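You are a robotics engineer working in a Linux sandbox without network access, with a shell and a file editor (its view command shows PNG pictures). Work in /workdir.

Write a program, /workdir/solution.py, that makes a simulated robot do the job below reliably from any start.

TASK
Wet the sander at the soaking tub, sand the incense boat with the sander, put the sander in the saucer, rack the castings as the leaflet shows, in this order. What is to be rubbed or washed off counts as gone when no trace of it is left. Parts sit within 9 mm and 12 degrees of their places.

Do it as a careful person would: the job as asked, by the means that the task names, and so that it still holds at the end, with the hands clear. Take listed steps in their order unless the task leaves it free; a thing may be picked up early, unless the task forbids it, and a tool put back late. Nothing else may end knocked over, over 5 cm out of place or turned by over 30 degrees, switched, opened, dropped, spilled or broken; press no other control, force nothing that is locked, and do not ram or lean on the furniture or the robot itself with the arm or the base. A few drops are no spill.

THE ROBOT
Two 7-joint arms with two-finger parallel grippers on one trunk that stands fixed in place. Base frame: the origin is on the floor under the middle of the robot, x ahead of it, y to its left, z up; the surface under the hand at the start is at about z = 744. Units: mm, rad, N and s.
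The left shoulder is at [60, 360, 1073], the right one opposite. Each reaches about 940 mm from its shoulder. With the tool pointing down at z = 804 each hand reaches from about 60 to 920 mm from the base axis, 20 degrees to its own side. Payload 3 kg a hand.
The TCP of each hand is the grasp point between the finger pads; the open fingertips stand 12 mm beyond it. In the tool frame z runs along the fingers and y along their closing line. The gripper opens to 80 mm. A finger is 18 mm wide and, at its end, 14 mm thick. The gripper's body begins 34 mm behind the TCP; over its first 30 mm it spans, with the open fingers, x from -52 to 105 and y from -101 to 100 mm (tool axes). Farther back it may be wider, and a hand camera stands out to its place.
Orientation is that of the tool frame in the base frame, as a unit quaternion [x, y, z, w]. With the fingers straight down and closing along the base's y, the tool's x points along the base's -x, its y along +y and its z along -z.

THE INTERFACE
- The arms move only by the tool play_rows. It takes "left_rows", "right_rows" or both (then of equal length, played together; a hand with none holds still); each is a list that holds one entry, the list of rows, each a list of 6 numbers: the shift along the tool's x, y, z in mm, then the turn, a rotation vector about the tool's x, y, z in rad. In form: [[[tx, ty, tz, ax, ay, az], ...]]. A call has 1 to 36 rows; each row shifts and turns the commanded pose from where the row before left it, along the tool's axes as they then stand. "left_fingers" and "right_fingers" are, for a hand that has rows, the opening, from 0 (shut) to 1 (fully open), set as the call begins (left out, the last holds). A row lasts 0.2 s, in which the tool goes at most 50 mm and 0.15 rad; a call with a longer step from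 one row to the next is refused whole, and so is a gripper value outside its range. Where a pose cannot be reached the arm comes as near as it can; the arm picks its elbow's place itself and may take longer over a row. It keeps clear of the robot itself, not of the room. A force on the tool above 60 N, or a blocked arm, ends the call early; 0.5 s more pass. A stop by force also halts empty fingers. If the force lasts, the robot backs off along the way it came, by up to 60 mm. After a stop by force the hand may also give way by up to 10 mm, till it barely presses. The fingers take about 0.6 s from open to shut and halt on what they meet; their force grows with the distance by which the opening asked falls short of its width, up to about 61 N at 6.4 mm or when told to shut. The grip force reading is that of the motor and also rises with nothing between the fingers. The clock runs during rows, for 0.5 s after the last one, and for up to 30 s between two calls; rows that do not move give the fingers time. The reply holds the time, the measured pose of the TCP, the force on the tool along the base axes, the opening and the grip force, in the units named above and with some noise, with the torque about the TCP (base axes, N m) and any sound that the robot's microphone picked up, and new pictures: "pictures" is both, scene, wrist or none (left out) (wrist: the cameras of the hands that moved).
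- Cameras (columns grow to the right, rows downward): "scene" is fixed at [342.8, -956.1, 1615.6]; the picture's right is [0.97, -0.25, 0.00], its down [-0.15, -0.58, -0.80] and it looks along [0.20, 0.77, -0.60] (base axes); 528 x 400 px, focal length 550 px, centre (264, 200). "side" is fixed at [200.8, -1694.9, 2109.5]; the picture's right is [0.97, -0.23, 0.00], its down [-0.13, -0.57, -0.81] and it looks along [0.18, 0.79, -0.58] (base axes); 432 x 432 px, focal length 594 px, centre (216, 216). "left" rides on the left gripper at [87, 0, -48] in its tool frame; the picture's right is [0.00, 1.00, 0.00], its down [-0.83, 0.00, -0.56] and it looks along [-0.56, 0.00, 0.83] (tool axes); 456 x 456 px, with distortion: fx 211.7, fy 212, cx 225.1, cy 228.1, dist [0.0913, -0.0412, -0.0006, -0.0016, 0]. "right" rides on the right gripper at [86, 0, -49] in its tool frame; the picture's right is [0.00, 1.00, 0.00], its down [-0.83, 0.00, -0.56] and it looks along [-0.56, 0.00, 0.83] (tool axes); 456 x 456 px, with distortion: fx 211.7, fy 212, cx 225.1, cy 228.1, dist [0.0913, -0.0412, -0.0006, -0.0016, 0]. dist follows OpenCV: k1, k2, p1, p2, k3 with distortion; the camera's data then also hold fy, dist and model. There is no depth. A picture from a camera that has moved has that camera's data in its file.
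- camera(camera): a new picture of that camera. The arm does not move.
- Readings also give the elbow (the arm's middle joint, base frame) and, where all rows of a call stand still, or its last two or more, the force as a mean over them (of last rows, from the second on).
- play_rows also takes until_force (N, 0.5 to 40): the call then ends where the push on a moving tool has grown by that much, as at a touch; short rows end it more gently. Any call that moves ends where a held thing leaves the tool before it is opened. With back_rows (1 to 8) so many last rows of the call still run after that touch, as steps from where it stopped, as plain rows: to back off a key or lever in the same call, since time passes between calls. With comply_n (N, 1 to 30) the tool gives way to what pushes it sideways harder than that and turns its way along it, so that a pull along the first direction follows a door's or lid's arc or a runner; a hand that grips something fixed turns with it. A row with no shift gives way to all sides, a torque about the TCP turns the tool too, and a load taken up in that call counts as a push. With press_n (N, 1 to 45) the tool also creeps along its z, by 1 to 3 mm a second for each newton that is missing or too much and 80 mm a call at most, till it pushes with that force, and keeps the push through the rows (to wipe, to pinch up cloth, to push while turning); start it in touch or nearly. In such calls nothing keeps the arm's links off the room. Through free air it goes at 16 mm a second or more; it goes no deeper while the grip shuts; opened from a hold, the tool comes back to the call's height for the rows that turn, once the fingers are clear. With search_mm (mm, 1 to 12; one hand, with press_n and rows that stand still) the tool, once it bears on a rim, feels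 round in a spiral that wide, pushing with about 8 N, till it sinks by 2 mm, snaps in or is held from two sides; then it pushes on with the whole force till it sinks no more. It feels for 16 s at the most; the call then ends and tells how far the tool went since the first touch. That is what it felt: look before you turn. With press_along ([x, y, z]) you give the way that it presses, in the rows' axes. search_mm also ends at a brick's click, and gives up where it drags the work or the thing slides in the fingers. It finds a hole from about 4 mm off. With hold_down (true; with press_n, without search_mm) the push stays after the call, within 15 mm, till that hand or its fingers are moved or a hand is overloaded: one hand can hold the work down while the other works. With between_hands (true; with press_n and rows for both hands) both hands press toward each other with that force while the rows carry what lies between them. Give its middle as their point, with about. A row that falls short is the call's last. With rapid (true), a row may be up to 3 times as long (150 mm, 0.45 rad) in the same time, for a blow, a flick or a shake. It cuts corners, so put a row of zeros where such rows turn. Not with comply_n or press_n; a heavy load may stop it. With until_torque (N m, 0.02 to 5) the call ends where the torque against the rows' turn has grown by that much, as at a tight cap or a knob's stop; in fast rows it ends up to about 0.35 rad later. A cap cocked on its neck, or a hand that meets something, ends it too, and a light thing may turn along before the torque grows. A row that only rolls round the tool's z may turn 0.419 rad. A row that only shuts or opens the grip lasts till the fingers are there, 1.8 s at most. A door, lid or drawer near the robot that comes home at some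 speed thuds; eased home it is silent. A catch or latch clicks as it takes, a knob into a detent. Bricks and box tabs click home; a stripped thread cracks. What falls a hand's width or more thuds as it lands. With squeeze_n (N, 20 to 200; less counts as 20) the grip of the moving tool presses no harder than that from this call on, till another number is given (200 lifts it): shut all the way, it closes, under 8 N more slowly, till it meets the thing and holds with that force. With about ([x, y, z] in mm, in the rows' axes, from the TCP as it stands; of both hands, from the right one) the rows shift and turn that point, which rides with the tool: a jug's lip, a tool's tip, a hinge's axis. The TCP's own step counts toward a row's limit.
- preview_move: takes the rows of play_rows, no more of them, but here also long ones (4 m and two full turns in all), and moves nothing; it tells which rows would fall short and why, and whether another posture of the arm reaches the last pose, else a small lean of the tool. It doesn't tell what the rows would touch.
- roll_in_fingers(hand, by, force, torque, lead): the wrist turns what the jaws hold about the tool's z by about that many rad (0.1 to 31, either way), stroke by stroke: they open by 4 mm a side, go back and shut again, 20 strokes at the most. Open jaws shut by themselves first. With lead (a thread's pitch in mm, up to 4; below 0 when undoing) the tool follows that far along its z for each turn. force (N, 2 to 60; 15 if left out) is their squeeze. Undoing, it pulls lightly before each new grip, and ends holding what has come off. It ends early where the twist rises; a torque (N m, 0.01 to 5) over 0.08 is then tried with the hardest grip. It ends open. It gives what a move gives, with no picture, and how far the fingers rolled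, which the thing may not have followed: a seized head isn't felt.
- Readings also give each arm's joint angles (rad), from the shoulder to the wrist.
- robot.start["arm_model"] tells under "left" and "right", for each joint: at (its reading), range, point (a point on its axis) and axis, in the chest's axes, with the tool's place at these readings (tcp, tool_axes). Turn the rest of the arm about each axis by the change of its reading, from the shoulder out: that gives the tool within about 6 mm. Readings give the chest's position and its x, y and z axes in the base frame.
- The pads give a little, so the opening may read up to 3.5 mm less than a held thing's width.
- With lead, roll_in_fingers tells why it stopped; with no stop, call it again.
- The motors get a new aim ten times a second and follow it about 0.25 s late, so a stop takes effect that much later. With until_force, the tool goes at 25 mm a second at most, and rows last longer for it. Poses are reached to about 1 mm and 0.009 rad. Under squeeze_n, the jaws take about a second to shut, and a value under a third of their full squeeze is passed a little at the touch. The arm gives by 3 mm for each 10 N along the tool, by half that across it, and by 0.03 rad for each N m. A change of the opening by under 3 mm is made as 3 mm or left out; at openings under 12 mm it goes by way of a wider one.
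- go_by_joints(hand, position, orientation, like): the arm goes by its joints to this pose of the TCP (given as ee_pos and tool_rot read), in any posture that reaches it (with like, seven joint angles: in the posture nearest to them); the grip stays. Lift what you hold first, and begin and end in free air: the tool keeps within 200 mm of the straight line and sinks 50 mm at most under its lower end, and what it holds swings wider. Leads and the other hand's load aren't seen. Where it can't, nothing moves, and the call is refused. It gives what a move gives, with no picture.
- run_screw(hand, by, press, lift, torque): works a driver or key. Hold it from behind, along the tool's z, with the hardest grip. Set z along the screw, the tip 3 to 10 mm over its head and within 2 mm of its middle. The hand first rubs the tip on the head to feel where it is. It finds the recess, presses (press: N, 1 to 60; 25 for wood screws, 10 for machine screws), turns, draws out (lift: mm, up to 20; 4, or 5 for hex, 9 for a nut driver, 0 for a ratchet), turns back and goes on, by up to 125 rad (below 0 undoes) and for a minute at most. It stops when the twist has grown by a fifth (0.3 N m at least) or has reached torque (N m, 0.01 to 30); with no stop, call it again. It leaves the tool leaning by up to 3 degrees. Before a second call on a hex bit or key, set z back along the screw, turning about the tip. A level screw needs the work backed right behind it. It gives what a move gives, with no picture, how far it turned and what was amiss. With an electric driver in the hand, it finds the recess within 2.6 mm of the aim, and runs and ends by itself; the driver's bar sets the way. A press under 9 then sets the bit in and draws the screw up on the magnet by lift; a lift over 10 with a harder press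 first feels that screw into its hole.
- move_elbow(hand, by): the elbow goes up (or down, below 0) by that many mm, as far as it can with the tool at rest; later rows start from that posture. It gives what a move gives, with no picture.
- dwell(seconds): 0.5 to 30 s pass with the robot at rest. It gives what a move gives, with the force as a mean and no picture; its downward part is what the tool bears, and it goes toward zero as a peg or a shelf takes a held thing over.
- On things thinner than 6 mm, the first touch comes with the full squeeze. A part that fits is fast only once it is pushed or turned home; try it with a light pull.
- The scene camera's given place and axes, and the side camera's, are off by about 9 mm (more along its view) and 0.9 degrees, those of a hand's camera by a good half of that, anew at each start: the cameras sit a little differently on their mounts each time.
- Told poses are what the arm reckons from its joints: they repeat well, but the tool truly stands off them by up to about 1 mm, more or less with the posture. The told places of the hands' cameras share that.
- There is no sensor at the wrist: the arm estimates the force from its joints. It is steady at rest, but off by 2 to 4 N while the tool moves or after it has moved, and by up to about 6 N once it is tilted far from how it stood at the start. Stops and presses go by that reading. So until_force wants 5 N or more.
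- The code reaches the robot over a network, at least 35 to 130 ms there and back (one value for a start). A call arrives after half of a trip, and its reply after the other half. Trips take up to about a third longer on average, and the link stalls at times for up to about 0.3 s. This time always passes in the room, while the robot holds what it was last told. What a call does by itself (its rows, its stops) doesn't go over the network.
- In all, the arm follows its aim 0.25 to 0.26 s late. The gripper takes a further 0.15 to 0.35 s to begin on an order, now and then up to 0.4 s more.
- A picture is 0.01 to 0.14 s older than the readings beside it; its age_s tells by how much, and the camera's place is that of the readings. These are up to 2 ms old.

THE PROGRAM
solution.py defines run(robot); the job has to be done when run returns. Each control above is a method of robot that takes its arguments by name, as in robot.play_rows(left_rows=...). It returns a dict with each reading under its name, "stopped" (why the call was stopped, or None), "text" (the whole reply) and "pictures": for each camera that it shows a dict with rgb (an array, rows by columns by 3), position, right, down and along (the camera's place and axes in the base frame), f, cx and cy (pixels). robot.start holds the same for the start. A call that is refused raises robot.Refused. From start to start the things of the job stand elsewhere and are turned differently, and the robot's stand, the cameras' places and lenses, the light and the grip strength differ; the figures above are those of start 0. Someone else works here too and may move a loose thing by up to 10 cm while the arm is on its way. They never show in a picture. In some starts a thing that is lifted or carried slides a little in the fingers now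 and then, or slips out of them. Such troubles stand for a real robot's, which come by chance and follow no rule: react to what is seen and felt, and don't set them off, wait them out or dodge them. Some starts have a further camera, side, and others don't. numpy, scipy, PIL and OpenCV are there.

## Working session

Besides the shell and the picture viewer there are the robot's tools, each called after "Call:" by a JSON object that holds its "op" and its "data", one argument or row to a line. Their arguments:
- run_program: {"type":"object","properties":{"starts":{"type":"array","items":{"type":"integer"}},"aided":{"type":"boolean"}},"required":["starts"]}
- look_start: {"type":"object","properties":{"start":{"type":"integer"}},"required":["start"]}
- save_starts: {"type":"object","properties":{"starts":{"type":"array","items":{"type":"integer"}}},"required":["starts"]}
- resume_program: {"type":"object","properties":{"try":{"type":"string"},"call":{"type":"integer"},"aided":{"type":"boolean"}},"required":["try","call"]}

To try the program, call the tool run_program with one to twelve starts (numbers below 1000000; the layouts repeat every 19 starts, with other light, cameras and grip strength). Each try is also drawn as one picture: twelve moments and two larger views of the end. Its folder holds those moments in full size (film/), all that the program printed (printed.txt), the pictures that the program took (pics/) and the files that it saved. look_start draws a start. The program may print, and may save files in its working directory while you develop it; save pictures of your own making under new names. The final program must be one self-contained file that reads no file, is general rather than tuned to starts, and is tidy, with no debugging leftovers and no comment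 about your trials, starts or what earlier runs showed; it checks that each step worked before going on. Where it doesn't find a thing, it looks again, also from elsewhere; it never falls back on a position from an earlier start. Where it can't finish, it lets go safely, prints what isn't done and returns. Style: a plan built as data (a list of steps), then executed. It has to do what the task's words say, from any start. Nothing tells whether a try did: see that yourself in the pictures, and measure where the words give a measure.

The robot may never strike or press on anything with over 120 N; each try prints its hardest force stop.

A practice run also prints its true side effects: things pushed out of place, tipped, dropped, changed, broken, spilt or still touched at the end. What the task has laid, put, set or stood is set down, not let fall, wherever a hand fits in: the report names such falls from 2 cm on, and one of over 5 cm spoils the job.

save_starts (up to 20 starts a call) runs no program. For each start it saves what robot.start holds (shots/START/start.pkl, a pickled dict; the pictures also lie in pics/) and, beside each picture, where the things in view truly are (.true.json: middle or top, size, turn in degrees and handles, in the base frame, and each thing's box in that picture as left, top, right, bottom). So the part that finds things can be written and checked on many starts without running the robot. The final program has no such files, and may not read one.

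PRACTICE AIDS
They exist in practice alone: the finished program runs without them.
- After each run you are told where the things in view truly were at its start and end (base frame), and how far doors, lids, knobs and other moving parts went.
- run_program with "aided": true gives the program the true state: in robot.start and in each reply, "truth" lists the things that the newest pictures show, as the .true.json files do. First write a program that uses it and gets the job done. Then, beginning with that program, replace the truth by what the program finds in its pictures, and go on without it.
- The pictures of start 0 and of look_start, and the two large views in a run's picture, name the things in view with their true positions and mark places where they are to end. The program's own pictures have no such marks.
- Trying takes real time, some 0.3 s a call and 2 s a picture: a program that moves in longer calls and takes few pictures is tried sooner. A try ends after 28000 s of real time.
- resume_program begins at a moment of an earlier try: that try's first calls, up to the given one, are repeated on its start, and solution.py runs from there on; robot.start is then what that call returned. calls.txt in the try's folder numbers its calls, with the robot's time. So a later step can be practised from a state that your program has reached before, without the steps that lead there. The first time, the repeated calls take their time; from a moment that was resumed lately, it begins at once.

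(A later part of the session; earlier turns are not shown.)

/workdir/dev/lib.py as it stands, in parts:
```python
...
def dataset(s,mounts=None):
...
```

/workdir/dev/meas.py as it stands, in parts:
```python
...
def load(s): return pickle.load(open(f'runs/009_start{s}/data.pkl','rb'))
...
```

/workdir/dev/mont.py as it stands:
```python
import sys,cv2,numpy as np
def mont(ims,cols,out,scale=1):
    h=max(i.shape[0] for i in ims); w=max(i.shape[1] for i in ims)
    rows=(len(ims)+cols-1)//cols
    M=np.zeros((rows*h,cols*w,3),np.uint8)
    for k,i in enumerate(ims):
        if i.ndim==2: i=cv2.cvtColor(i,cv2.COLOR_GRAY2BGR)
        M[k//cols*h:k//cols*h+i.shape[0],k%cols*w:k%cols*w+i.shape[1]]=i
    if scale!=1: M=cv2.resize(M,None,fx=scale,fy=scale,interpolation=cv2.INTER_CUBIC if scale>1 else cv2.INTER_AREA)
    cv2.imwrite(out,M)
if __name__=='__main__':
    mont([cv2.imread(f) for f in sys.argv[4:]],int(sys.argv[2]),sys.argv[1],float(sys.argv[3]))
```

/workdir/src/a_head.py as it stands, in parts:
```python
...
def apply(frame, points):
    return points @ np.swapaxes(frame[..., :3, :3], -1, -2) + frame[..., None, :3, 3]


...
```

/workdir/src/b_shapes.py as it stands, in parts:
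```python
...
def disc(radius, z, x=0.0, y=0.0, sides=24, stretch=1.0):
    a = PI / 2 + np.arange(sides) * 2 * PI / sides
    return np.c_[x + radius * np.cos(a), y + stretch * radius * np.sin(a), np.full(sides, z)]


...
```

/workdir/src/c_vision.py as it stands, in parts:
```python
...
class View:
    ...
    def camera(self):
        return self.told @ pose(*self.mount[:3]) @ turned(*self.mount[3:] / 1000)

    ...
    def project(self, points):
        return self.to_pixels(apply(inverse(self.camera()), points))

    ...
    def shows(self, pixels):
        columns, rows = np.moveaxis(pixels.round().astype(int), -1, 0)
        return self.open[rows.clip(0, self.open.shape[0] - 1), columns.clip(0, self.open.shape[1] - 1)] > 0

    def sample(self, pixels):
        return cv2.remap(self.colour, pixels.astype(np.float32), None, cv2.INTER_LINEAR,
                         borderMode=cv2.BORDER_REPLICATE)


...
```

```bash
cd /workdir && cat src/c_vision.py && cat dev/lib.py dev/base.py && cat solution.py && cat dev/t1.py
```

```text
# ---------------------------------------------------------------- pictures

class View:
    """One picture of a hand camera.  `mount` is the camera's error (mm, mrad), shared by its views."""

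    def __init__(self, picture, mount, tool, opening):
        self.rgb, self.mount, self.tool = picture["rgb"], mount, tool
        self.told = np.eye(4)
        self.told[:3] = np.array([picture[k] for k in ("right", "down", "along", "position")], float).T
        self.focal = np.array([picture["f"], picture.get("fy", picture["f"])])
        self.centre = np.array([picture["cx"], picture["cy"]])
        self.dist = np.array(picture.get("dist", np.zeros(5)), float)
        r, g, b = np.log(cv2.GaussianBlur(self.rgb.astype(np.float32), (0, 0), 0.7) + 20).transpose(2, 0, 1)
        self.colour = np.dstack([0.3 * r + 0.55 * g + 0.15 * b, r - g, (r + g) / 2 - b])
        self.open = np.zeros(self.rgb.shape[:2], np.uint8)
        self.open[4:-4, 4:-4] = 1
        self.cover([apply(tool, part) for part in finger_parts(opening)])
        self.cover([apply(tool, block((-19, 19), (-55, 55), (-34, -45)))])

    def camera(self):
        return self.told @ pose(*self.mount[:3]) @ turned(*self.mount[3:] / 1000)

    def to_pixels(self, local):
        xy = np.clip(local[..., :2] / np.maximum(local[..., 2:], 1.0), -1.35, 1.35)
        x, y = xy[..., 0], xy[..., 1]
        k1, k2, p1, p2, k3 = self.dist
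        r2 = np.minimum(x * x + y * y, 2.6)
        gain = 1 + r2 * (k1 + r2 * (k2 + r2 * k3))
        bent = np.stack([x * gain + 2 * p1 * x * y + p2 * (r2 + 2 * x * x),
                         y * gain + 2 * p2 * x * y + p1 * (r2 + 2 * y * y)], -1)
        return bent * self.focal + self.centre

    def project(self, points):
        return self.to_pixels(apply(inverse(self.camera()), points))

    def directions(self, pixels):
        """Unit rays through some pixels, in the camera's frame."""
        matrix = np.array([[self.focal[0], 0, self.centre[0]], [0, self.focal[1], self.centre[1]], [0, 0, 1]])
        flat = cv2.undistortPoints(pixels[:, None].astype(float), matrix, self.dist)[:, 0]
        return unit(np.c_[flat, np.ones(len(flat))])

    def cover(self, parts):
        """Ignores the pixels behind these convex parts."""
        for points in parts:
            outline = cv2.convexHull(self.project(points).round().astype(np.int32))
            cv2.fillConvexPoly(self.open, outline, 0)
            cv2.polylines(self.open, [outline], True, 0, 7)

    def shows(self, pixels):
        columns, rows = np.moveaxis(pixels.round().astype(int), -1, 0)
        return self.open[rows.clip(0, self.open.shape[0] - 1), columns.clip(0, self.open.shape[1] - 1)] > 0

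    def sample(self, pixels):
        return cv2.remap(self.colour, pixels.astype(np.float32), None, cv2.INTER_LINEAR,
                         borderMode=cv2.BORDER_REPLICATE)


def mount_from_features(views):
    """The mount error that best explains the features which one camera's views have in common."""
    sift = cv2.SIFT_create(contrastThreshold=0.015)
    found = []
    for view in views:
        keys, codes = sift.detectAndCompute(cv2.cvtColor(view.rgb, cv2.COLOR_RGB2GRAY), view.open)
        if len(keys) > 1:
            found.append((view, view.directions(np.array([k.pt for k in keys]) - 0.25), codes))
    pairs = [(a.told, b.told, rays_a[m.queryIdx], rays_b[m.trainIdx])
             for (a, rays_a, codes_a), (b, rays_b, codes_b) in itertools.combinations(found, 2)
             for m, second in cv2.BFMatcher().knnMatch(codes_a, codes_b, k=2)
             if m.distance < 0.75 * second.distance and rays_a[m.queryIdx] @ rays_b[m.trainIdx] < 0.9995]
    if len(pairs) < 30:
        raise Setback("too few features to calibrate a hand camera")
    told_a, told_b, rays_a, rays_b = map(np.array, zip(*pairs))

    def misses(mount):
        error = pose(*mount[:3]) @ turned(*mount[3:] / 1000)
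        a, b = told_a @ error, told_b @ error
        r, s = np.einsum("nij,nj->ni", a[:, :3, :3], rays_a), np.einsum("nij,nj->ni", b[:, :3, :3], rays_b)
        m, n = np.cross(b[:, :3, 3] - a[:, :3, 3], r), np.cross(b[:, :3, 3] - a[:, :3, 3], s)
        pixels = views[0].focal[0] * (m * s).sum(1) / np.sqrt((m * m).sum(1) + (n * n).sum(1) + 1e-9)
        return np.r_[pixels, mount / 40]

    mount = np.zeros(6)
    for scale in (6, 2, 0.5):
        mount = least_squares(misses, mount, loss="cauchy", f_scale=scale).x
    return mount


# ---------------------------------------------------------------- outlines in pictures

Edges = namedtuple("Edges", "points along cues")
Match = namedtuple("Match", "view points normals pixels offsets strengths share")


def edges_of(shape, frame, eye, spacing):
    """Points on the outlines that show from `eye`; seen from there, the inside is on their left."""
    outlines = []
    for body in shape.solids:
        points = apply(frame, body.points)
        ahead = unit(points.mean(0) - eye)
        right = unit(np.cross(ahead, [0.6, 0.8, 0.01]))
        flat = (points - eye) @ np.c_[right, np.cross(right, ahead)] / np.maximum((points - eye) @ ahead, 1)[:, None]
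        order = cv2.convexHull((flat / np.abs(flat).max()).astype(np.float32), returnPoints=False)[:, 0]
        outlines.append((points[order], body.cue))
    for ring in shape.loops:
        points = apply(frame, ring.points)
        if frame[:3, :3] @ ring.normal @ unit(eye - points.mean(0)) > 0.15:
            outlines.append((points, ring.cue))
    parts = []
    for points, cue in outlines:
        sides = np.roll(points, -1, 0) - points
        ends = np.r_[0, np.cumsum(np.linalg.norm(sides, axis=1))]
        count = max(8, int(ends[-1] / spacing))
        at = np.interp((np.arange(count) + 0.5) * ends[-1] / count, ends, np.arange(len(ends)))
        side = at.astype(int)
        parts.append((points[side] + (at - side)[:, None] * sides[side], unit(sides[side]), np.tile(cue, (count, 1))))
    return Edges(*map(np.vstack, zip(*parts)))


def span_of(shape):
    return float(np.linalg.norm(np.ptp(shape.solids[0].points, axis=0)))


def hidden(points, eye, screens):
    """Which points lie behind one of the (solid, pose) screens."""
    out = np.zeros(len(points), bool)
    for body, frame in screens:
        local = apply(inverse(frame), np.vstack([points, eye])) @ body.planes[:, :3].T + body.planes[:, 3] + 0.8
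        start, change = local[:-1], local[-1] - local[:-1]
        cross = -start / np.where(np.abs(change) < 1e-6, 1e-6, change)
        enter = np.where(change < 0, cross, 0).max(1).clip(0, None)
        out |= enter < np.where(change >= 0, cross, 1).min(1).clip(None, 1)
    return out


def contrast(slopes, cues):
    """How strongly colour slopes (last axis) speak for edges with these cues."""
    signed = (slopes * cues).sum(-1)
    plain = np.sqrt(slopes[..., 0] ** 2 + 0.3 * (slopes[..., 1] ** 2 + slopes[..., 2] ** 2))
    grey = (cues[..., 1] == 0) & (cues[..., 2] == 0)
    return np.maximum(signed, plain * np.where(grey, np.where(cues[..., 0] == 0, 1.0, 0.2), 0.0))


def match_edges(view, shape, frame, slack, hide=None):
    """Looks up to `slack` mm to both sides of the outline for the edges in the picture."""
    eye = view.camera()[:3, 3]
    edges = edges_of(shape, frame, eye, np.clip(span_of(shape) / 35, 3, 12))
    pixels = view.project(edges.points)
    seen = view.shows(pixels)
    if len(shape.solids) > 1:
        seen &= ~hidden(edges.points, eye, [(body, frame) for body in shape.solids[1:]])
    if hide is not None:
        seen &= ~hide(edges.points, eye)
    if seen.sum() < 6:
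        return None
    points, along, cues, pixels = edges.points[seen], edges.along[seen], edges.cues[seen], pixels[seen]
    tangents = unit(view.project(points + along) - pixels)
    normals = np.c_[tangents[:, 1], -tangents[:, 0]]
    window = np.maximum(slack * view.focal[0] / np.linalg.norm(points - eye, axis=1), 1.5)[:, None]
    steps = np.arange(-math.ceil(window.max()) - 2, math.ceil(window.max()) + 2.1, 0.5)
    lines = pixels[:, None] + steps[:, None] * normals[:, None]
    before, on, after = (view.sample(lines + side * tangents[:, None]) for side in (-1.5, 0, 1.5))
    profile = (before + on + after) / 3
    strength = contrast(profile[:, 2:] - profile[:, :-2], cues[:, None])
    sideways = (after - before)[:, 1:-1] / 3
    straight = strength > 1.5 * np.maximum(contrast(sideways, cues[:, None]), contrast(-sideways, cues[:, None]))
    left, mid, right = strength[:, :-2], strength[:, 1:-1], strength[:, 2:]
    offsets = steps[2:-2] + 0.25 * (right - left) / np.maximum(2 * mid - left - right, 1e-6)
    sure = mid ** 2 / (mid ** 2 + 0.02 ** 2) * ((mid >= left) & (mid > right) & straight[:, 1:-1])
    merit = sure * mid ** 0.3 * np.exp(-(steps[2:-2] / window) ** 2) * (np.abs(steps[2:-2]) <= window + 0.5)
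    rows, best = np.arange(len(points)), merit.argmax(1)
    strengths = sure[rows, best] * (merit[rows, best] > 0)
    return Match(view, points, normals, pixels, np.where(strengths > 0, offsets[rows, best], 0), strengths, seen.mean())


def pull_of(match, slack):
    """For each matched point: pixels across its edge per mm of shift, and a robust weight."""
    slopes = np.stack([((match.view.project(match.points + 0.1 * axis) - match.pixels) * match.normals).sum(1) / 0.1
                       for axis in np.eye(3)], 1)
    scale = np.maximum(0.4 * slack * np.linalg.norm(slopes, axis=1), 0.7)
    return slopes, match.strengths / (1 + (match.offsets / scale) ** 2) / (1 + 0.25 * (slopes ** 2).sum(1))


def agreement(matches):
    """Share of the outline's points that lie on an edge in the pictures, from 0 to 1."""
    if not matches or max(m.share for m in matches) < 0.2:
        return 0.0
    hits = []
    for m in matches:
        per_mm = m.view.focal[0] / np.linalg.norm(m.points - m.view.told[:3, 3], axis=1)
        hits.append(m.strengths * np.exp(-(m.offsets / np.maximum(1.5, 1.5 * per_mm)) ** 4))
    return float(np.concatenate(hits).sum() / (sum(map(len, hits)) + 4))


FLAT = np.diag([30, 30, 0, 0, 0, 0.5])
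LOOSE = np.diag([30, 30, 10, 0.2, 0.2, 0.5])


def fit(views, shape, frame, freedom=FLAT, slacks=(6, 4, 3, 2, 1.5), hide=None):
    """Draws a pose onto the edges in the views.  The columns of `freedom` are the ways it may move."""
    gone = np.zeros(freedom.shape[1])
    for slack in slacks:
        normal, pull = np.eye(len(gone)), -gone
        for match in filter(None, (match_edges(view, shape, frame, slack, hide) for view in views)):
            slopes, weights = pull_of(match, slack)
            rows = np.c_[slopes, np.cross(match.points - frame[:3, 3], slopes)] @ freedom
            normal, pull = normal + rows.T * weights @ rows, pull + rows.T @ (weights * match.offsets)
        step = np.linalg.solve(normal, pull)
        gone, frame = gone + step, nudged(frame, freedom @ step)
    return frame, agreement(list(filter(None, (match_edges(view, shape, frame, 1.5, hide) for view in views))))


def scan(view, shape, rest, low, high, count):
    """The likeliest poses of a thing that rests like `rest`, at any turn, between two corners."""
    span = span_of(shape)
    cell = 2.0 if span < 200 else 3.0 if span < 400 else 5.0
    pad = int(span / 2 / cell) + 20
    columns, rows = (int(n) for n in (np.subtract(high, low) / (2 * cell)) + 1)
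    xs, ys = np.meshgrid(low[0] + cell * np.arange(-pad, 2 * columns + pad),
                         low[1] + cell * np.arange(-pad, 2 * rows + pad))
    planes, maps = {}, {}

    def evidence(level, cue, sector):
        if level not in planes:
            pixels = view.project(np.dstack([xs, ys, np.full(xs.shape, rest[2, 3] + level * 2 * cell)]))
            flat = cv2.GaussianBlur(view.sample(pixels), (0, 0), 0.6)
            planes[level] = (cv2.Sobel(flat, -1, 1, 0) / 8, cv2.Sobel(flat, -1, 0, 1) / 8, view.shows(pixels))
        if (level, cue) not in maps:
            weights = np.float32(cue if any(cue) else LIGHT)
            dx, dy = planes[level][0] @ weights, planes[level][1] @ weights
            size = np.sqrt(dx * dx + dy * dy + 0.015 ** 2)
            maps[level, cue] = (dx / size, dy / size)
        if (level, cue, sector) not in maps:
            dx, dy = maps[level, cue]
            facing = dx * math.cos(sector * PI / 12) + dy * math.sin(sector * PI / 12)
            facing = np.square(np.square(np.maximum(facing, 0) if any(cue) else facing))
            maps[level, cue, sector] = np.where(planes[level][2], cv2.dilate((facing * 100).astype(np.uint8), None), 35)
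        return maps[level, cue, sector]

    upright = rest[2, 2] > 0.99
    period = 2 * PI / max(shape.symmetry, 1) if upright else 2 * PI
    yaws = [0.0] if upright and not shape.symmetry else np.arange(0, period, 5 * cell / span)
    edges = edges_of(shape, rest, rest[:3, 3] + 1500 * UP, span / 14)
    levels = np.round((edges.points[:, 2] - rest[2, 3]) / (2 * cell)).astype(int)
    best, best_yaw = np.zeros((rows, columns), np.uint16), np.zeros((rows, columns))
    for yaw in yaws:
        cells = np.round(apply(pose(yaw=yaw), edges.points)[:, :2] / cell).astype(int) + pad
        sectors = np.round((np.arctan2(edges.along[:, 1], edges.along[:, 0]) + yaw + PI / 2) * 12 / PI).astype(int)
        total = np.zeros((rows, columns), np.uint16)
        for (i, j), level, cue, sector in zip(cells, levels, edges.cues.tolist(), sectors % 24):
            total += evidence(level, tuple(cue), sector)[j:j + 2 * rows:2, i:i + 2 * columns:2]
        best_yaw[total > best] = yaw
        best = np.maximum(best, total)
    found = []
    for _ in range(count):
        j, i = np.unravel_index(best.argmax(), best.shape)
        found.append(pose(low[0] + 2 * cell * i, low[1] + 2 * cell * j, 0, best_yaw[j, i]) @ rest)
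        cv2.circle(best, (int(i), int(j)), 3, 0, -1)
    return found


def adjust(views, places, hiders, slack):
    """One joint step for the camera mounts, the things' places and the height that they share."""
    mounts = list({id(view.mount): view.mount for view in views}.values())
    size = 6 * len(mounts) + 3 * len(places) + 1
    normal, pull = np.eye(size) * 0.2, np.zeros(size)
    for view, (k, (name, frame)) in itertools.product(views, enumerate(places.items())):
        match = match_edges(view, SHAPES[name], frame, slack, hiders[name])
        if match is None or match.strengths.mean() < 0.4:
            continue
        slopes, weights = pull_of(match, slack)
        camera = view.camera()
        m, t = 6 * [mount is view.mount for mount in mounts].index(True), 6 * len(mounts) + 3 * k
        rows = np.zeros((len(slopes), size))
        rows[:, m:m + 3] = -slopes @ view.told[:3, :3]
        rows[:, m + 3:m + 6] = -np.cross(match.points - camera[:3, 3], slopes) @ camera[:3, :3] / 1000
        rows[:, t:t + 2], rows[:, -1] = slopes[:, :2], slopes[:, 2]
        rows[:, t + 2] = np.cross(match.points - frame[:3, 3], slopes)[:, 2] / 100
        normal, pull = normal + rows.T * weights @ rows, pull + rows.T @ (weights * match.offsets)
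    step = np.linalg.solve(normal, pull)
    for m, mount in enumerate(mounts):
        mount += step[6 * m:6 * m + 6]
    for name, (dx, dy, turn) in zip(list(places), step[6 * len(mounts):-1].reshape(-1, 3)):
        places[name] = nudged(places[name], np.array([dx, dy, step[-1], 0, 0, turn / 100]))
    return step[-1]


import sys,pickle,glob,time
sys.path.insert(0,'/workdir/dev')
exec(compile(''.join(open(f).read() for f in sorted(glob.glob('/workdir/src/*.py'))),'/workdir/solution.py','exec'))
from mont import mont
np.set_printoptions(precision=2,suppress=True,linewidth=170)
NAMES={'soaking tub':'tub','incense boat':'boat','peg drainer':'drainer','drainer leaflet':'leaflet'}
def true_places(tr):
    out={}
    for t in tr:
        n=NAMES.get(t['name'],t['name'])
        if 'centre' not in t or n not in SHAPES: continue
        if n in out: n='second taper pot'
        out[n]=pose(*t['centre'][:2],t['foot_top_z'][0],t['yaw']*DEG)
    return out
def tool_of(read,h):
    T=np.eye(4); T[:3,:3]=Rotation.from_quat(read[h+'_tool_rot']).as_matrix(); T[:3,3]=read[h+'_ee_pos']; return T
def overlay(view,places,k=2,hiders=None):
    im=cv2.resize(view.rgb[...,::-1],None,fx=k,fy=k,interpolation=cv2.INTER_CUBIC)
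    for n,f in places.items():
        m=match_edges(view,SHAPES[n],f,1.5,hiders[n] if hiders else None)
        if m is None: continue
        for p,o,s in zip(m.pixels,m.offsets,m.strengths):
            q=((p+.5)*k-.5)*16
            cv2.circle(im,(int(q[0]),int(q[1])),12 if k<3 else 18,(0,255,0) if s>.5 and abs(o)<1.5 else (0,0,255),-1,cv2.LINE_AA,4)
    return im
def dataset(s,mounts=None):
    D=pickle.load(open(f'/workdir/runs/009_start{s}/data.pkl','rb'))
    M=mounts or {h:np.zeros(6) for h in HANDS}
    def mk():
        V=[]
        for v in D['views']:
            w=View(v['pic'],M[v['hand']],tool_of(v['read'],v['hand']),80); w.hand=v['hand']; w.tag=v['tag']; V.append(w)
        return V
    V=mk()
    if not mounts:
        for h in HANDS: M[h][:]=mount_from_features([v for v in V if v.hand==h][:5])
        V=mk()
    return V,M,true_places(D['start']['truth'])
def hider(places,name,T):
    def hide(points,eye):
        out=hidden(points,eye,[(b,f) for n,f in places.items() if n!=name and n not in HOLLOW for b in SHAPES[n].solids])
        if name in POTS: out|=points[:,2]<T+WATER+2
        elif name!='tub': out|=hidden(points,eye,[(SHAPES['tub'].solids[0],places['tub'])])
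        return out
    return hide
import math, time
import numpy as np
import cv2
from scipy.spatial.transform import Rotation as Rot

def down(yaw, lean=0.0):
    R = Rot.from_euler('z', yaw).as_matrix() @ np.diag([-1.0, 1.0, -1.0])
    return R @ Rot.from_rotvec([0, lean, 0]).as_matrix()

class Bot:
    def __init__(s, robot):
        s.r = robot; s.verbose=False; s.last = robot.start
    def pose(s, h):
        return np.array(s.last[h+'_ee_pos'], float), Rot.from_quat(s.last[h+'_tool_rot']).as_matrix()
    def rows(s, h, wps, step=45., turn=0.14):
        p, R = s.pose(h); rows = []
        for q, Q in wps:
            q = np.array(q, float)
            rv = Rot.from_matrix(R.T @ Q).as_rotvec()
            n = max(1, math.ceil(np.linalg.norm(q-p)/step), math.ceil(np.linalg.norm(rv)/turn))
            d = (q-p)/n; dR = Rot.from_rotvec(rv/n).as_matrix()
            for i in range(n):
                rows.append([*(R.T@d).tolist(), *(rv/n).tolist()]); R = R@dR
            p = q
        return rows
    def play(s, h, rows, fingers=None, **kw):
        if fingers is not None: kw[h+'_fingers'] = fingers
        for i in range(0, len(rows), 36):
            s.last = s.r.play_rows(**{h+'_rows': [rows[i:i+36]]}, **kw)
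            if s.last['stopped']: break
        return s.last
    def go(s, h, p, R, step=45., **kw):
        r = s.play(h, s.rows(h, [(p, R)], step), **kw)
        q, Q = s.pose(h)
        if s.verbose or r['stopped'] or np.linalg.norm(q-p)>3: print('go', h, np.round(p,1), 'err', np.round(q-p,1), round(float(np.linalg.norm(Rot.from_matrix(Q.T@R).as_rotvec())),3), (r['stopped'] or '')[:70], 'F', r[h+'_force'], 't', r['t'])
        return r
    def cam_to(s, h, target, dist, R):
        along = R @ np.array([-0.563, 0, 0.826])
        c = np.array(target, float) - dist*along
        return s.go(h, c - R@np.array([87, 0, -48.]), R)
    def pic(s, c):
        r = s.r.camera(camera=c)
        return r
def truth(b,name,cam='side'):
    r=b.pic(cam)
    for t in r['truth']:
        if t['name']==name and 'centre' in t:
            print('   truth',name,t['centre'],t['yaw'],t['tilt']); return np.array(t['centre']),math.radians(t['yaw'])
    print('   no truth',name); return None,None
def near(a,ref,per):
    return ref+(a-ref+per/2)%per-per/2
def short(r,h):
    print('   ',r['t'],r[h+'_ee_pos'],r[h+'_force'],r[h+'_ft_torque'],r[h+'_gripper_width'],r[h+'_gripper_force'],[l[:150] for l in r['text'].split('\n') if not l.startswith(('left','right','chest','t:'))])
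Z=[[0.]*6]
def U(a): return np.array([math.cos(a),math.sin(a),0])
import math, time
import numpy as np
import cv2
from scipy.spatial.transform import Rotation as Rot

def down(yaw, lean=0.0):
    R = Rot.from_euler('z', yaw).as_matrix() @ np.diag([-1.0, 1.0, -1.0])
    return R @ Rot.from_rotvec([0, lean, 0]).as_matrix()

class Bot:
    def __init__(s, robot):
        s.r = robot; s.verbose=False; s.last = robot.start
    def pose(s, h):
        return np.array(s.last[h+'_ee_pos'], float), Rot.from_quat(s.last[h+'_tool_rot']).as_matrix()
    def rows(s, h, wps, step=45., turn=0.14):
        p, R = s.pose(h); rows = []
        for q, Q in wps:
            q = np.array(q, float)
            rv = Rot.from_matrix(R.T @ Q).as_rotvec()
            n = max(1, math.ceil(np.linalg.norm(q-p)/step), math.ceil(np.linalg.norm(rv)/turn))
            d = (q-p)/n; dR = Rot.from_rotvec(rv/n).as_matrix()
            for i in range(n):
                rows.append([*(R.T@d).tolist(), *(rv/n).tolist()]); R = R@dR
            p = q
        return rows
    def play(s, h, rows, fingers=None, **kw):
        if fingers is not None: kw[h+'_fingers'] = fingers
        for i in range(0, len(rows), 36):
            s.last = s.r.play_rows(**{h+'_rows': [rows[i:i+36]]}, **kw)
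            if s.last['stopped']: break
        return s.last
    def go(s, h, p, R, step=45., **kw):
        r = s.play(h, s.rows(h, [(p, R)], step), **kw)
        q, Q = s.pose(h)
        if s.verbose or r['stopped'] or np.linalg.norm(q-p)>3: print('go', h, np.round(p,1), 'err', np.round(q-p,1), round(float(np.linalg.norm(Rot.from_matrix(Q.T@R).as_rotvec())),3), (r['stopped'] or '')[:70], 'F', r[h+'_force'], 't', r['t'])
        return r
    def cam_to(s, h, target, dist, R):
        along = R @ np.array([-0.563, 0, 0.826])
        c = np.array(target, float) - dist*along
        return s.go(h, c - R@np.array([87, 0, -48.]), R)
    def pic(s, c):
        r = s.r.camera(camera=c)
        return r
def truth(b,name,cam='side'):
    r=b.pic(cam)
    for t in r['truth']:
        if t['name']==name and 'centre' in t:
            print('   truth',name,t['centre'],t['yaw'],t['tilt']); return np.array(t['centre']),math.radians(t['yaw'])
    print('   no truth',name); return None,None
def near(a,ref,per):
    return ref+(a-ref+per/2)%per-per/2
def short(r,h):
    print('   ',r['t'],r[h+'_ee_pos'],r[h+'_force'],r[h+'_ft_torque'],r[h+'_gripper_width'],r[h+'_gripper_force'],[l[:150] for l in r['text'].split('\n') if not l.startswith(('left','right','chest','t:'))])
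Z=[[0.]*6]
def U(a): return np.array([math.cos(a),math.sin(a),0])
import pickle
def run(robot):
    b = Bot(robot); out=[]; rad=math.radians
    th={}
    for t in robot.start['truth']:
        if 'centre' in t: th[t['name']]=np.array(t['centre'])
    T=th['sander'][2]-20
    def shot(h,tag):
        b.play(h,Z); r=b.pic(h)
        for t in r['truth']:
            if 'centre' in t: th[t['name']]=np.array(t['centre'])
        out.append(dict(tag=tag,hand=h,pic=r['pictures'][h],read={k:v for k,v in b.last.items() if k not in('pictures','truth','text')},truth=r['truth']))
    park={'left':[330,430,1120],'right':[330,-430,1120]}
    b.go('right',park['right'],down(0))
    for h,s in (('left',1),('right',-1)):
        S=np.array([60,360*s,0])
        b.go(h,[560,220*s-40,1090],down(0,rad(15))); shot(h,'wide')
        mid=(th['sander']+th['incense boat'])/2
        tgt=(mid+th['soaking tub' if s>0 else 'peg drainer'])/2
        az=math.atan2(*(tgt-S)[1::-1])
        def at(p,yaw,lean,tag):
            d=(p-S)[:2]; lim=770-207*math.sin(lean)-(p[2]>1000)*30
            if np.linalg.norm(d)>lim: p[:2]=S[:2]+d/np.linalg.norm(d)*lim
            b.go(h,p,down(yaw,lean)); shot(h,tag)
        for dy,lean,z in ((-75,0,240),(0,25,220),(0,-15,200),(75,0,240)):
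            yaw=az*.5+rad(dy); R=down(yaw,rad(lean))
            p=np.array([tgt[0]-30,tgt[1],T+z])-U(yaw)*(z*math.tan(rad(5-lean)))*(1 if lean<=0 else 0.3)
            at(p,yaw,rad(lean),'cal')
        for n in (['soaking tub','cube pot','sander','incense boat'] if s>0 else ['sander','incense boat','saucer','peg drainer']):
            c=th[n]; yaw=math.atan2(*(c-S)[1::-1])
            at(np.array([c[0],c[1],T+(190 if n=='soaking tub' else 130)])-U(yaw)*10,yaw,rad(8),n)
        if s<0:
            c=th['peg drainer']
            at(np.array([c[0]-20,c[1]-20,T+130]),rad(90),0,'peg drainer')
            at(np.array([c[0]-20,c[1]-20,T+140]),0,0,'peg drainer')
        b.go(h,b.pose(h)[0]+[-60,0,130],b.pose(h)[1])
        b.go(h,park[h],down(0))
    pickle.dump(dict(start=robot.start,views=out),open('data.pkl','wb'))
from lib import *
store={}
for s in (1,3,4,6,12,16):
    t=time.time(); V,M,P=dataset(s); P0=dict(P); T=P['tub'][2,3]; L=P.pop('leaflet',None); M0={h:M[h].copy() for h in M}
    t1=time.time()
    H={n:hider(P,n,T) for n in P}
    for slack in (5,4,3,2,1.5,1.5): adjust(V,P,H,slack)
    print(s,'dz',round(P['tub'][2,3]-T,2),[M[h]-M0[h] for h in HANDS],round(t1-t,1),round(time.time()-t1,1))
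    print('   ',*[f"{n[:6]} {(P[n]-P0[n])[:2,3]} {wrap(yaw_of(P[n])-yaw_of(P0[n]))/DEG*(SHAPES[n].symmetry>0):.1f} {fit(V,SHAPES[n],P[n],slacks=(),hide=H[n])[1]:.2f};" for n in P])
    if L is not None: P['leaflet']=L
    store[s]=(M,P)
    if s==16: mont([overlay(V[i],P,2) for i in (5,8,12,17)],2,'view/m1.png')
pickle.dump(store,open('dev/adj.pkl','wb'))
```

View /workdir/start0/pics/000_scene.png

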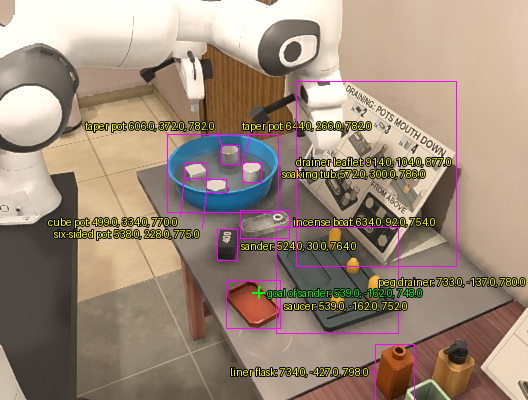

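View /workdir/view/m1.png

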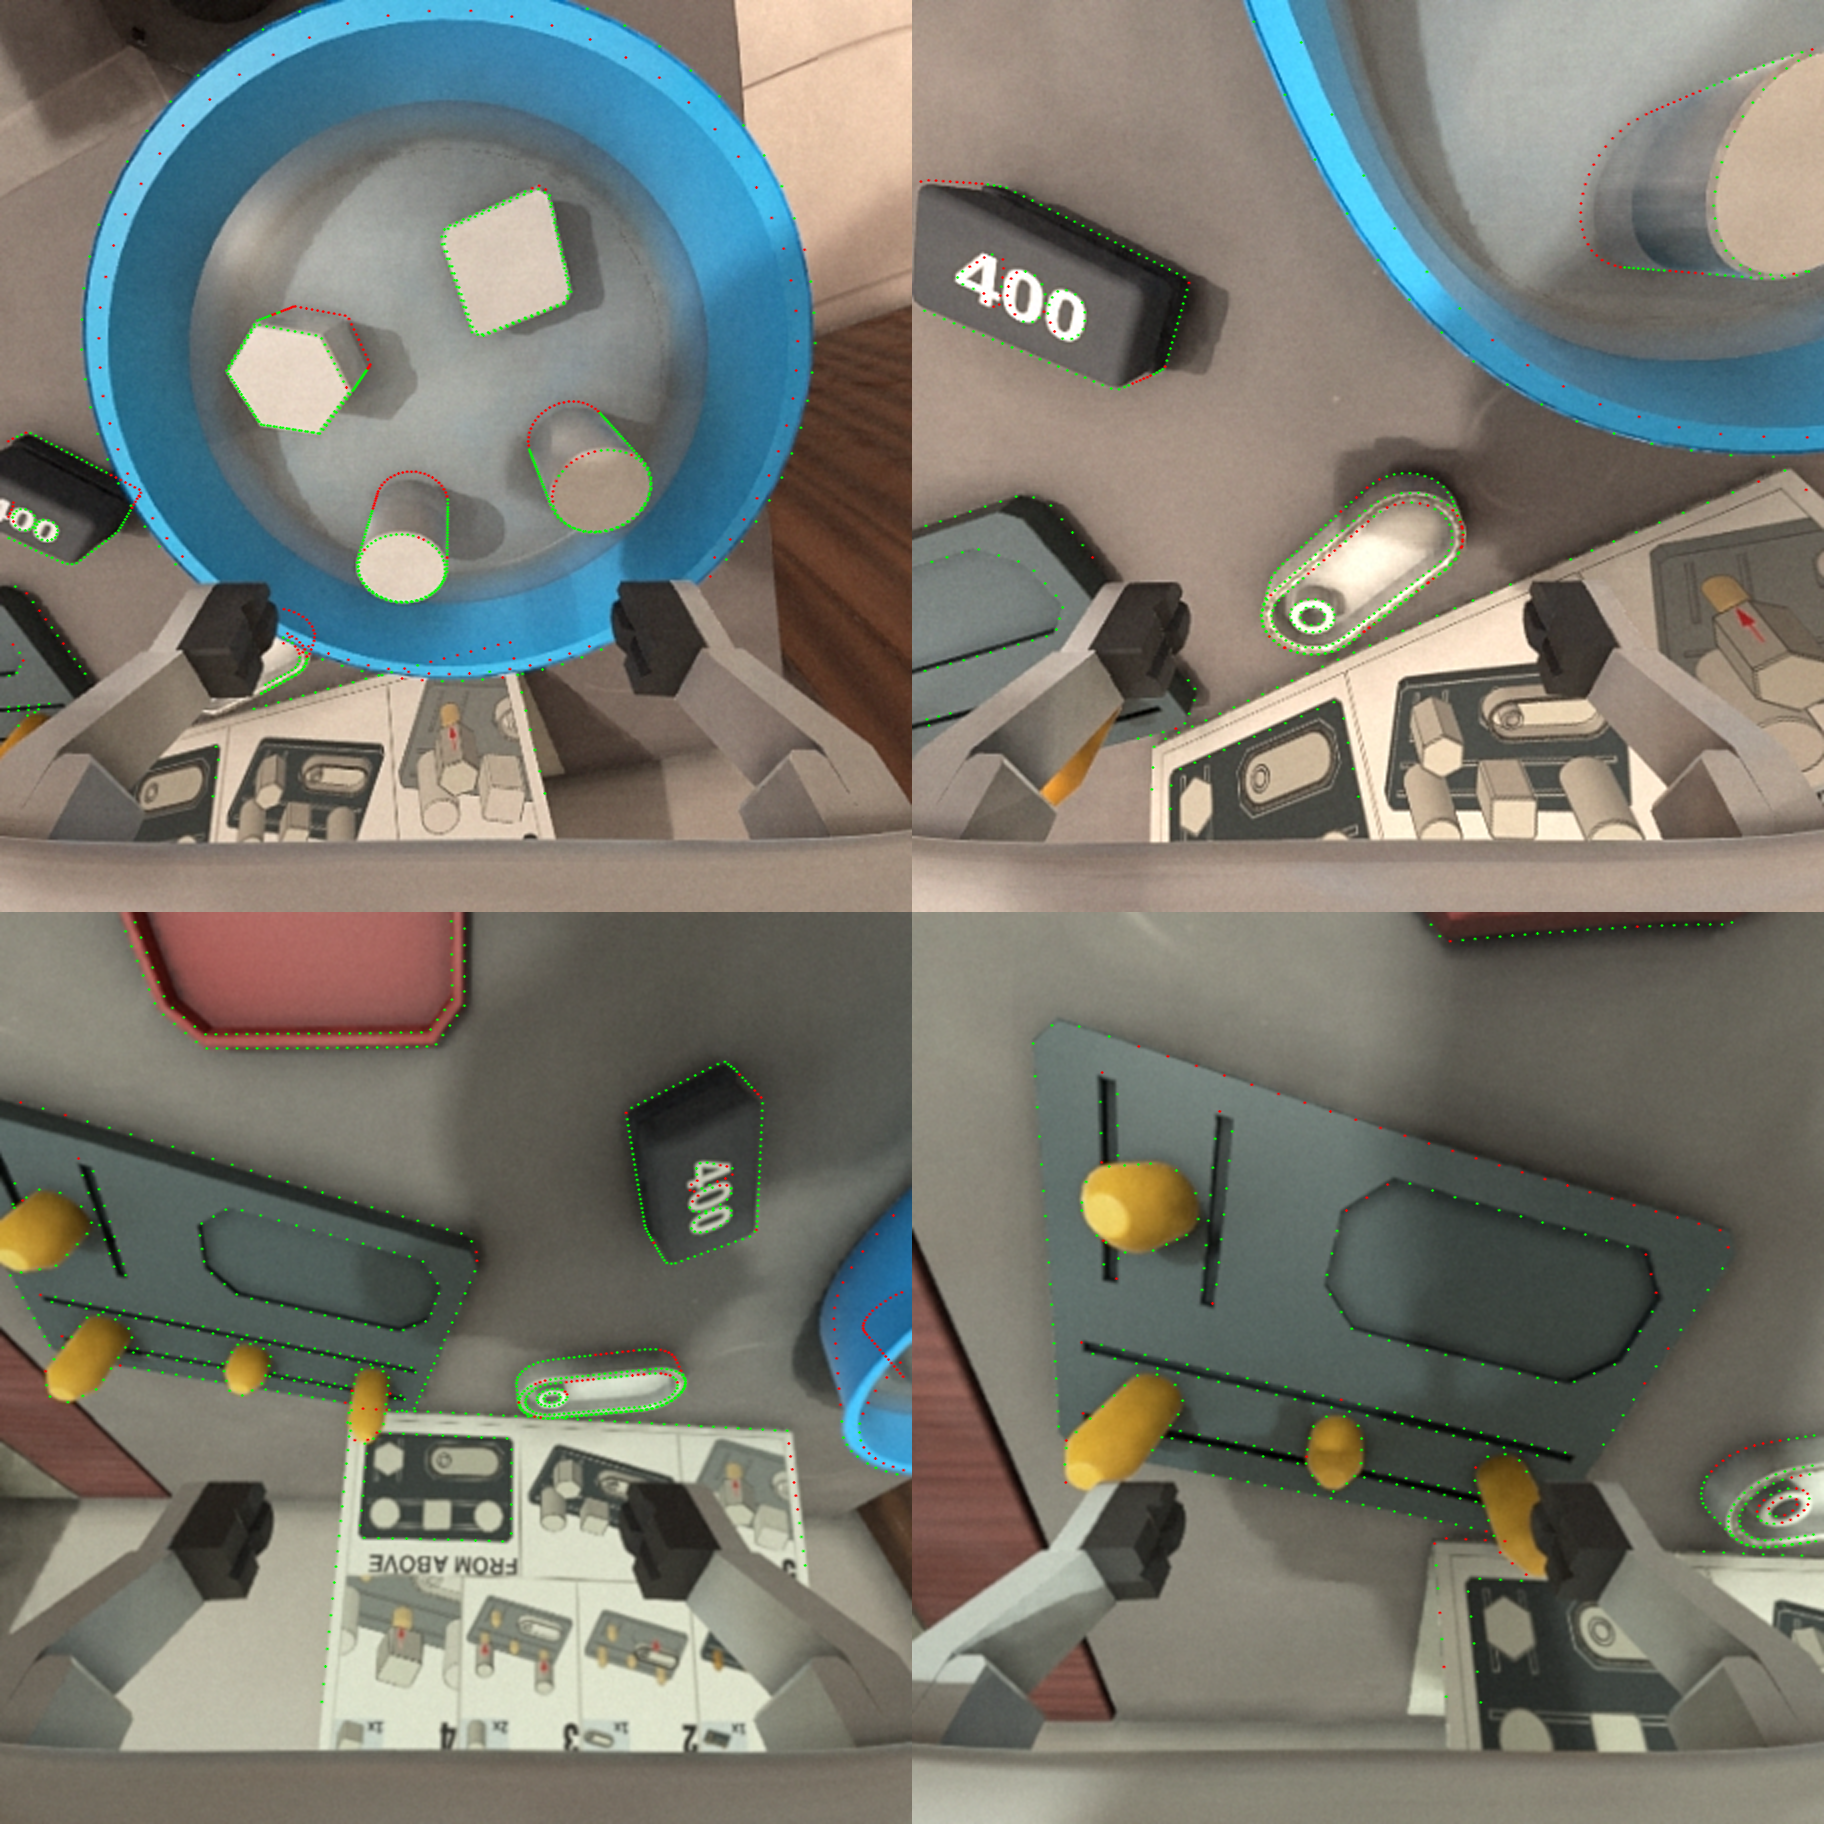

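```bash
cd /workdir && cat dev/mont.py dev/summ.py dev/meas.py; ls runs; python3 -c "
import json
d=json.load(open('shots/0/pics/000_scene.true.json')) if True else 0
for t in (d if isinstance(d,list) else d.get('things',d)): print(t)
"
```

```text
import sys,cv2,numpy as np
def mont(ims,cols,out,scale=1):
    h=max(i.shape[0] for i in ims); w=max(i.shape[1] for i in ims)
    rows=(len(ims)+cols-1)//cols
    M=np.zeros((rows*h,cols*w,3),np.uint8)
    for k,i in enumerate(ims):
        if i.ndim==2: i=cv2.cvtColor(i,cv2.COLOR_GRAY2BGR)
        M[k//cols*h:k//cols*h+i.shape[0],k%cols*w:k%cols*w+i.shape[1]]=i
    if scale!=1: M=cv2.resize(M,None,fx=scale,fy=scale,interpolation=cv2.INTER_CUBIC if scale>1 else cv2.INTER_AREA)
    cv2.imwrite(out,M)
if __name__=='__main__':
    mont([cv2.imread(f) for f in sys.argv[4:]],int(sys.argv[2]),sys.argv[1],float(sys.argv[3]))
import json,glob,sys,pickle
for s in map(int,sys.argv[1:]):
    seen={}
    for f in glob.glob(f'shots/{s}/pics/*.true.json'):
        for t in json.load(open(f))['things']:
            k=(t['name'],tuple(t.get('centre',t.get('top'))))
            seen.setdefault(k,[t,[]])[1].append(f.split('_')[-1][:2])
    st=pickle.load(open(f'shots/{s}/start.pkl','rb'))
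    print('== start',s,list(st['pictures']),st['left_ee_pos'],st['right_ee_pos'],st['pictures']['scene']['position'])
    for k in sorted(seen):
        t=dict(seen[k][0]); t.pop('box',None)
        print('  ',*[v for v in t.values()],','.join(seen[k][1]))
import sys; sys.path.insert(0,'/workdir/dev')
from sift import *
from mont import mont
MO=pickle.load(open('dev/mounts.pkl','rb'))
def load(s): return pickle.load(open(f'runs/009_start{s}/data.pkl','rb'))
def frame(D,name):
    for t in D['start']['truth']:
        if t['name']==name and 'centre' in t:
            return np.array([*t['centre'][:2],t['foot_top_z'][0]]),Rot.from_euler('z',t['yaw'],degrees=True).as_matrix()
def rect(s,v,name,z,hx,hy,k,D,grid=20):
    p,R=frame(D,name); c=v['pic']; q,C=pose(c,MO[s,v['hand']])
    xs,ys=np.meshgrid(np.arange(-hx,hx,1/k),np.arange(hy,-hy,-1/k))
    P=p+np.stack([xs,ys,0*xs+z],-1).reshape(-1,3)@R.T
    uv=cv2.projectPoints((P-q)@C,np.zeros(3),np.zeros(3),Kof(c),c['dist'])[0].reshape(*xs.shape,2).astype(np.float32)
    im=cv2.remap(c['rgb'][...,::-1],uv[...,0],uv[...,1],cv2.INTER_CUBIC)
    im=(255*(im/255.)**.7).astype(np.uint8)
    for x in range(-(hx-1)//grid*grid+grid,hx,grid): im[::5,int((x+hx)*k)]=(0,0,255) if x else (0,255,0)
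    for y in range(-(hy-1)//grid*grid+grid,hy,grid): im[int((hy-y)*k),::5]=(0,0,255) if y else (0,255,0)
    return im
if __name__=='__main__':
    s=16; D=load(s); V=[v for v in D['views'] if v['tag']=='peg drainer']
    mont([rect(s,V[2],'peg drainer',20,145,105,5,D),rect(s,V[1],'peg drainer',20,145,105,5,D)],2,'view/m1.png')
    g=lambda tag,h:[v for v in D['views'] if v['tag']==tag and v['hand']==h][0]
    mont([rect(s,g('incense boat','right'),'incense boat',20,70,45,4,D,10),rect(s,g('saucer','right'),'saucer',16,70,45,4,D,10),rect(s,g('sander','left'),'sander',40,70,45,4,D,10),
      rect(s,g('cube pot','left'),'cube pot',44,70,45,4,D,10),rect(s,g('cube pot','left'),'six-sided pot',54,70,45,4,D,10),rect(s,g('soaking tub','left'),'taper pot',68,70,45,4,D,10)],3,'view/m2.png')
002_start0
003_start0
004_start19
005_start19
006_start2
007_start2
008_start1
009_start1
009_start12
009_start16
009_start3
009_start4
009_start6
{'name': 'sander', 'centre': [524.0, 30.0, 764.0], 'size': [70.0, 42.0, 40.0], 'yaw': 71.0, 'tilt': 0, 'foot_top_z': [744.0, 784.0], 'box': [217, 229, 237, 260]}
{'name': 'soaking tub', 'centre': [572.0, 300.0, 786.0], 'size': [302.0, 302.0, 83.0], 'yaw': 105.0, 'tilt': 0, 'foot_top_z': [744.0, 827.0], 'box': [167, 134, 278, 212]}
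{'name': 'incense boat', 'centre': [634.0, 92.0, 754.0], 'size': [130.0, 56.0, 20.0], 'yaw': 9.0, 'tilt': 0, 'foot_top_z': [744.0, 764.0], 'box': [240, 210, 289, 238]}
{'name': 'saucer', 'top': [539.0, -162.0, 748.0], 'size': [104.0, 64.0], 'yaw': 110.0}
{'name': 'peg drainer', 'centre': [733.0, -137.0, 780.0], 'size': [260.0, 175.0, 72.0], 'yaw': -83.0, 'tilt': 0, 'foot_top_z': [744.0, 816.0], 'box': [276, 227, 398, 333]}
{'name': 'taper pot', 'centre': [644.0, 266.0, 782.0], 'size': [50.0, 49.0, 68.0], 'yaw': 105.0, 'tilt': 180, 'foot_top_z': [748.0, 816.0], 'box': [242, 162, 261, 182]}
{'name': 'taper pot', 'centre': [606.0, 372.0, 782.0], 'size': [50.0, 49.0, 68.0], 'yaw': 105.0, 'tilt': 180, 'foot_top_z': [748.0, 816.0], 'box': [221, 145, 239, 164]}
{'name': 'cube pot', 'centre': [499.0, 334.0, 770.0], 'size': [48.0, 48.0, 44.0], 'yaw': 105.0, 'tilt': 180, 'foot_top_z': [748.0, 792.0], 'box': [184, 163, 206, 178]}
{'name': 'six-sided pot', 'centre': [538.0, 228.0, 775.0], 'size': [50.0, 58.0, 54.0], 'yaw': 105.0, 'tilt': 180, 'foot_top_z': [748.0, 802.0], 'box': [206, 179, 226, 192]}
{'name': 'saucer', 'centre': [539.0, -162.0, 752.0], 'size': [116.0, 76.0, 16.0], 'yaw': -70.0, 'tilt': 0, 'foot_top_z': [744.0, 760.0], 'box': [226, 280, 280, 328]}
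{'name': 'liner flask', 'centre': [734.0, -427.0, 798.0], 'size': [44.0, 44.0, 108.0], 'yaw': -79.0, 'tilt': 0, 'foot_top_z': [744.0, 852.0], 'box': [375, 344, 414, 400]}
{'name': 'drainer leaflet', 'centre': [914.0, 104.0, 877.0], 'size': [420.0, 193.0, 265.0], 'yaw': -79.0, 'tilt': 0, 'foot_top_z': [744.0, 1010.0], 'box': [296, 81, 456, 266]}
```

```bash
cd /workdir && cat > dev/t2.py <<'E'
from lib import *
ST=pickle.load(open('dev/adj.pkl','rb'))
DS={s:(dataset(s,ST[s][0])[0],ST[s][1]) for s in ST}
def mean_rect(name,z,hx,hy,k,mind=400,ch=0,sel=None):
    xs,ys=np.meshgrid(np.arange(-hx,hx,1/k),np.arange(hy,-hy,-1/k))
    acc=0;n=0; g=0
    for s,(V,P) in DS.items():
        for v in V:
            eye=v.camera()[:3,3]; d=eye-P[name][:3,3]
            if np.linalg.norm(d)>mind or d[2]/np.linalg.norm(d)<0.75: continue
            px=v.project(apply(P[name],np.dstack([xs,ys,0*xs+z])))
            ok=v.shows(px)
            if ok.mean()<0.7: continue
            im=v.sample(px)[...,ch]; im=im-im[ok].mean()
            acc=acc+im*ok; n=n+ok
            g=g+np.hypot(*np.gradient(im))*ok
    out=[]
    for a in (acc/np.maximum(n,1),g/np.maximum(n,1)):
        im=cv2.cvtColor(cv2.normalize(a,None,0,255,cv2.NORM_MINMAX).astype(np.uint8),cv2.COLOR_GRAY2BGR)
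        for x in range(-(hx-1)//10*10+10,hx,10): im[::6,int((x+hx)*k)]=(0,0,255) if x else (0,255,0)
        for y in range(-(hy-1)//10*10+10,hy,10): im[int((hy-y)*k),::6]=(0,0,255) if y else (0,255,0)
        out.append(im)
    print(name,n.max())
    return out
mont(mean_rect('sander',40,45,30,8,300)+mean_rect('boat',20,72,36,5,300),2,'view/m1.png')
# circle search for the tub
for z in (83,80,77,74,36,34,32,30,28):
    res=[]
    rs=np.arange(112,155,1.0)
    for r in rs:
        tot=[]
        for s,(V,P) in DS.items():
            for v in V[:7]:
                a=v.project(apply(P['tub'],disc(r-1,z,sides=60))); b=v.project(apply(P['tub'],disc(r+1,z,sides=60)))
                ok=v.shows(a)&v.shows(b)
                tot+=list(np.linalg.norm(v.sample(a[None])-v.sample(b[None]),axis=-1)[0][ok])
        res.append(np.mean(tot))
    res=np.array(res); pk=[(rs[i],round(res[i],3)) for i in range(1,len(rs)-1) if res[i]>res[i-1] and res[i]>res[i+1]]
    print(z,[(float(a),float(round(b,3))) for a,b in pk])
E
python3 dev/t2.py
```

```text
sander 33
boat 13
83 [(113.0, 0.04899999871850014), (117.0, 0.04600000008940697), (122.0, 0.0430000014603138), (141.0, 0.1589999943971634), (150.0, 0.39899998903274536)]
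80 [(114.0, 0.05000000074505806), (128.0, 0.035999998450279236), (142.0, 0.22200000286102295), (151.0, 0.5090000033378601)]
77 [(115.0, 0.050999999046325684), (119.0, 0.04699999839067459), (124.0, 0.0430000014603138), (144.0, 0.19900000095367432), (152.0, 0.3610000014305115)]
74 [(117.0, 0.04899999871850014), (120.0, 0.04800000041723251), (124.0, 0.04500000178813934), (145.0, 0.13099999725818634)]
36 [(114.0, 0.04100000113248825), (135.0, 0.16300000250339508), (147.0, 0.0560000017285347)]
34 [(113.0, 0.039000000804662704), (122.0, 0.04800000041723251), (126.0, 0.050999999046325684), (136.0, 0.14499999582767487), (146.0, 0.05700000002980232)]
32 [(113.0, 0.03799999877810478), (126.0, 0.05299999937415123), (137.0, 0.12999999523162842), (146.0, 0.06300000101327896)]
30 [(129.0, 0.0560000017285347), (137.0, 0.11900000274181366)]
28 [(128.0, 0.05700000002980232), (137.0, 0.10599999874830246)]
```

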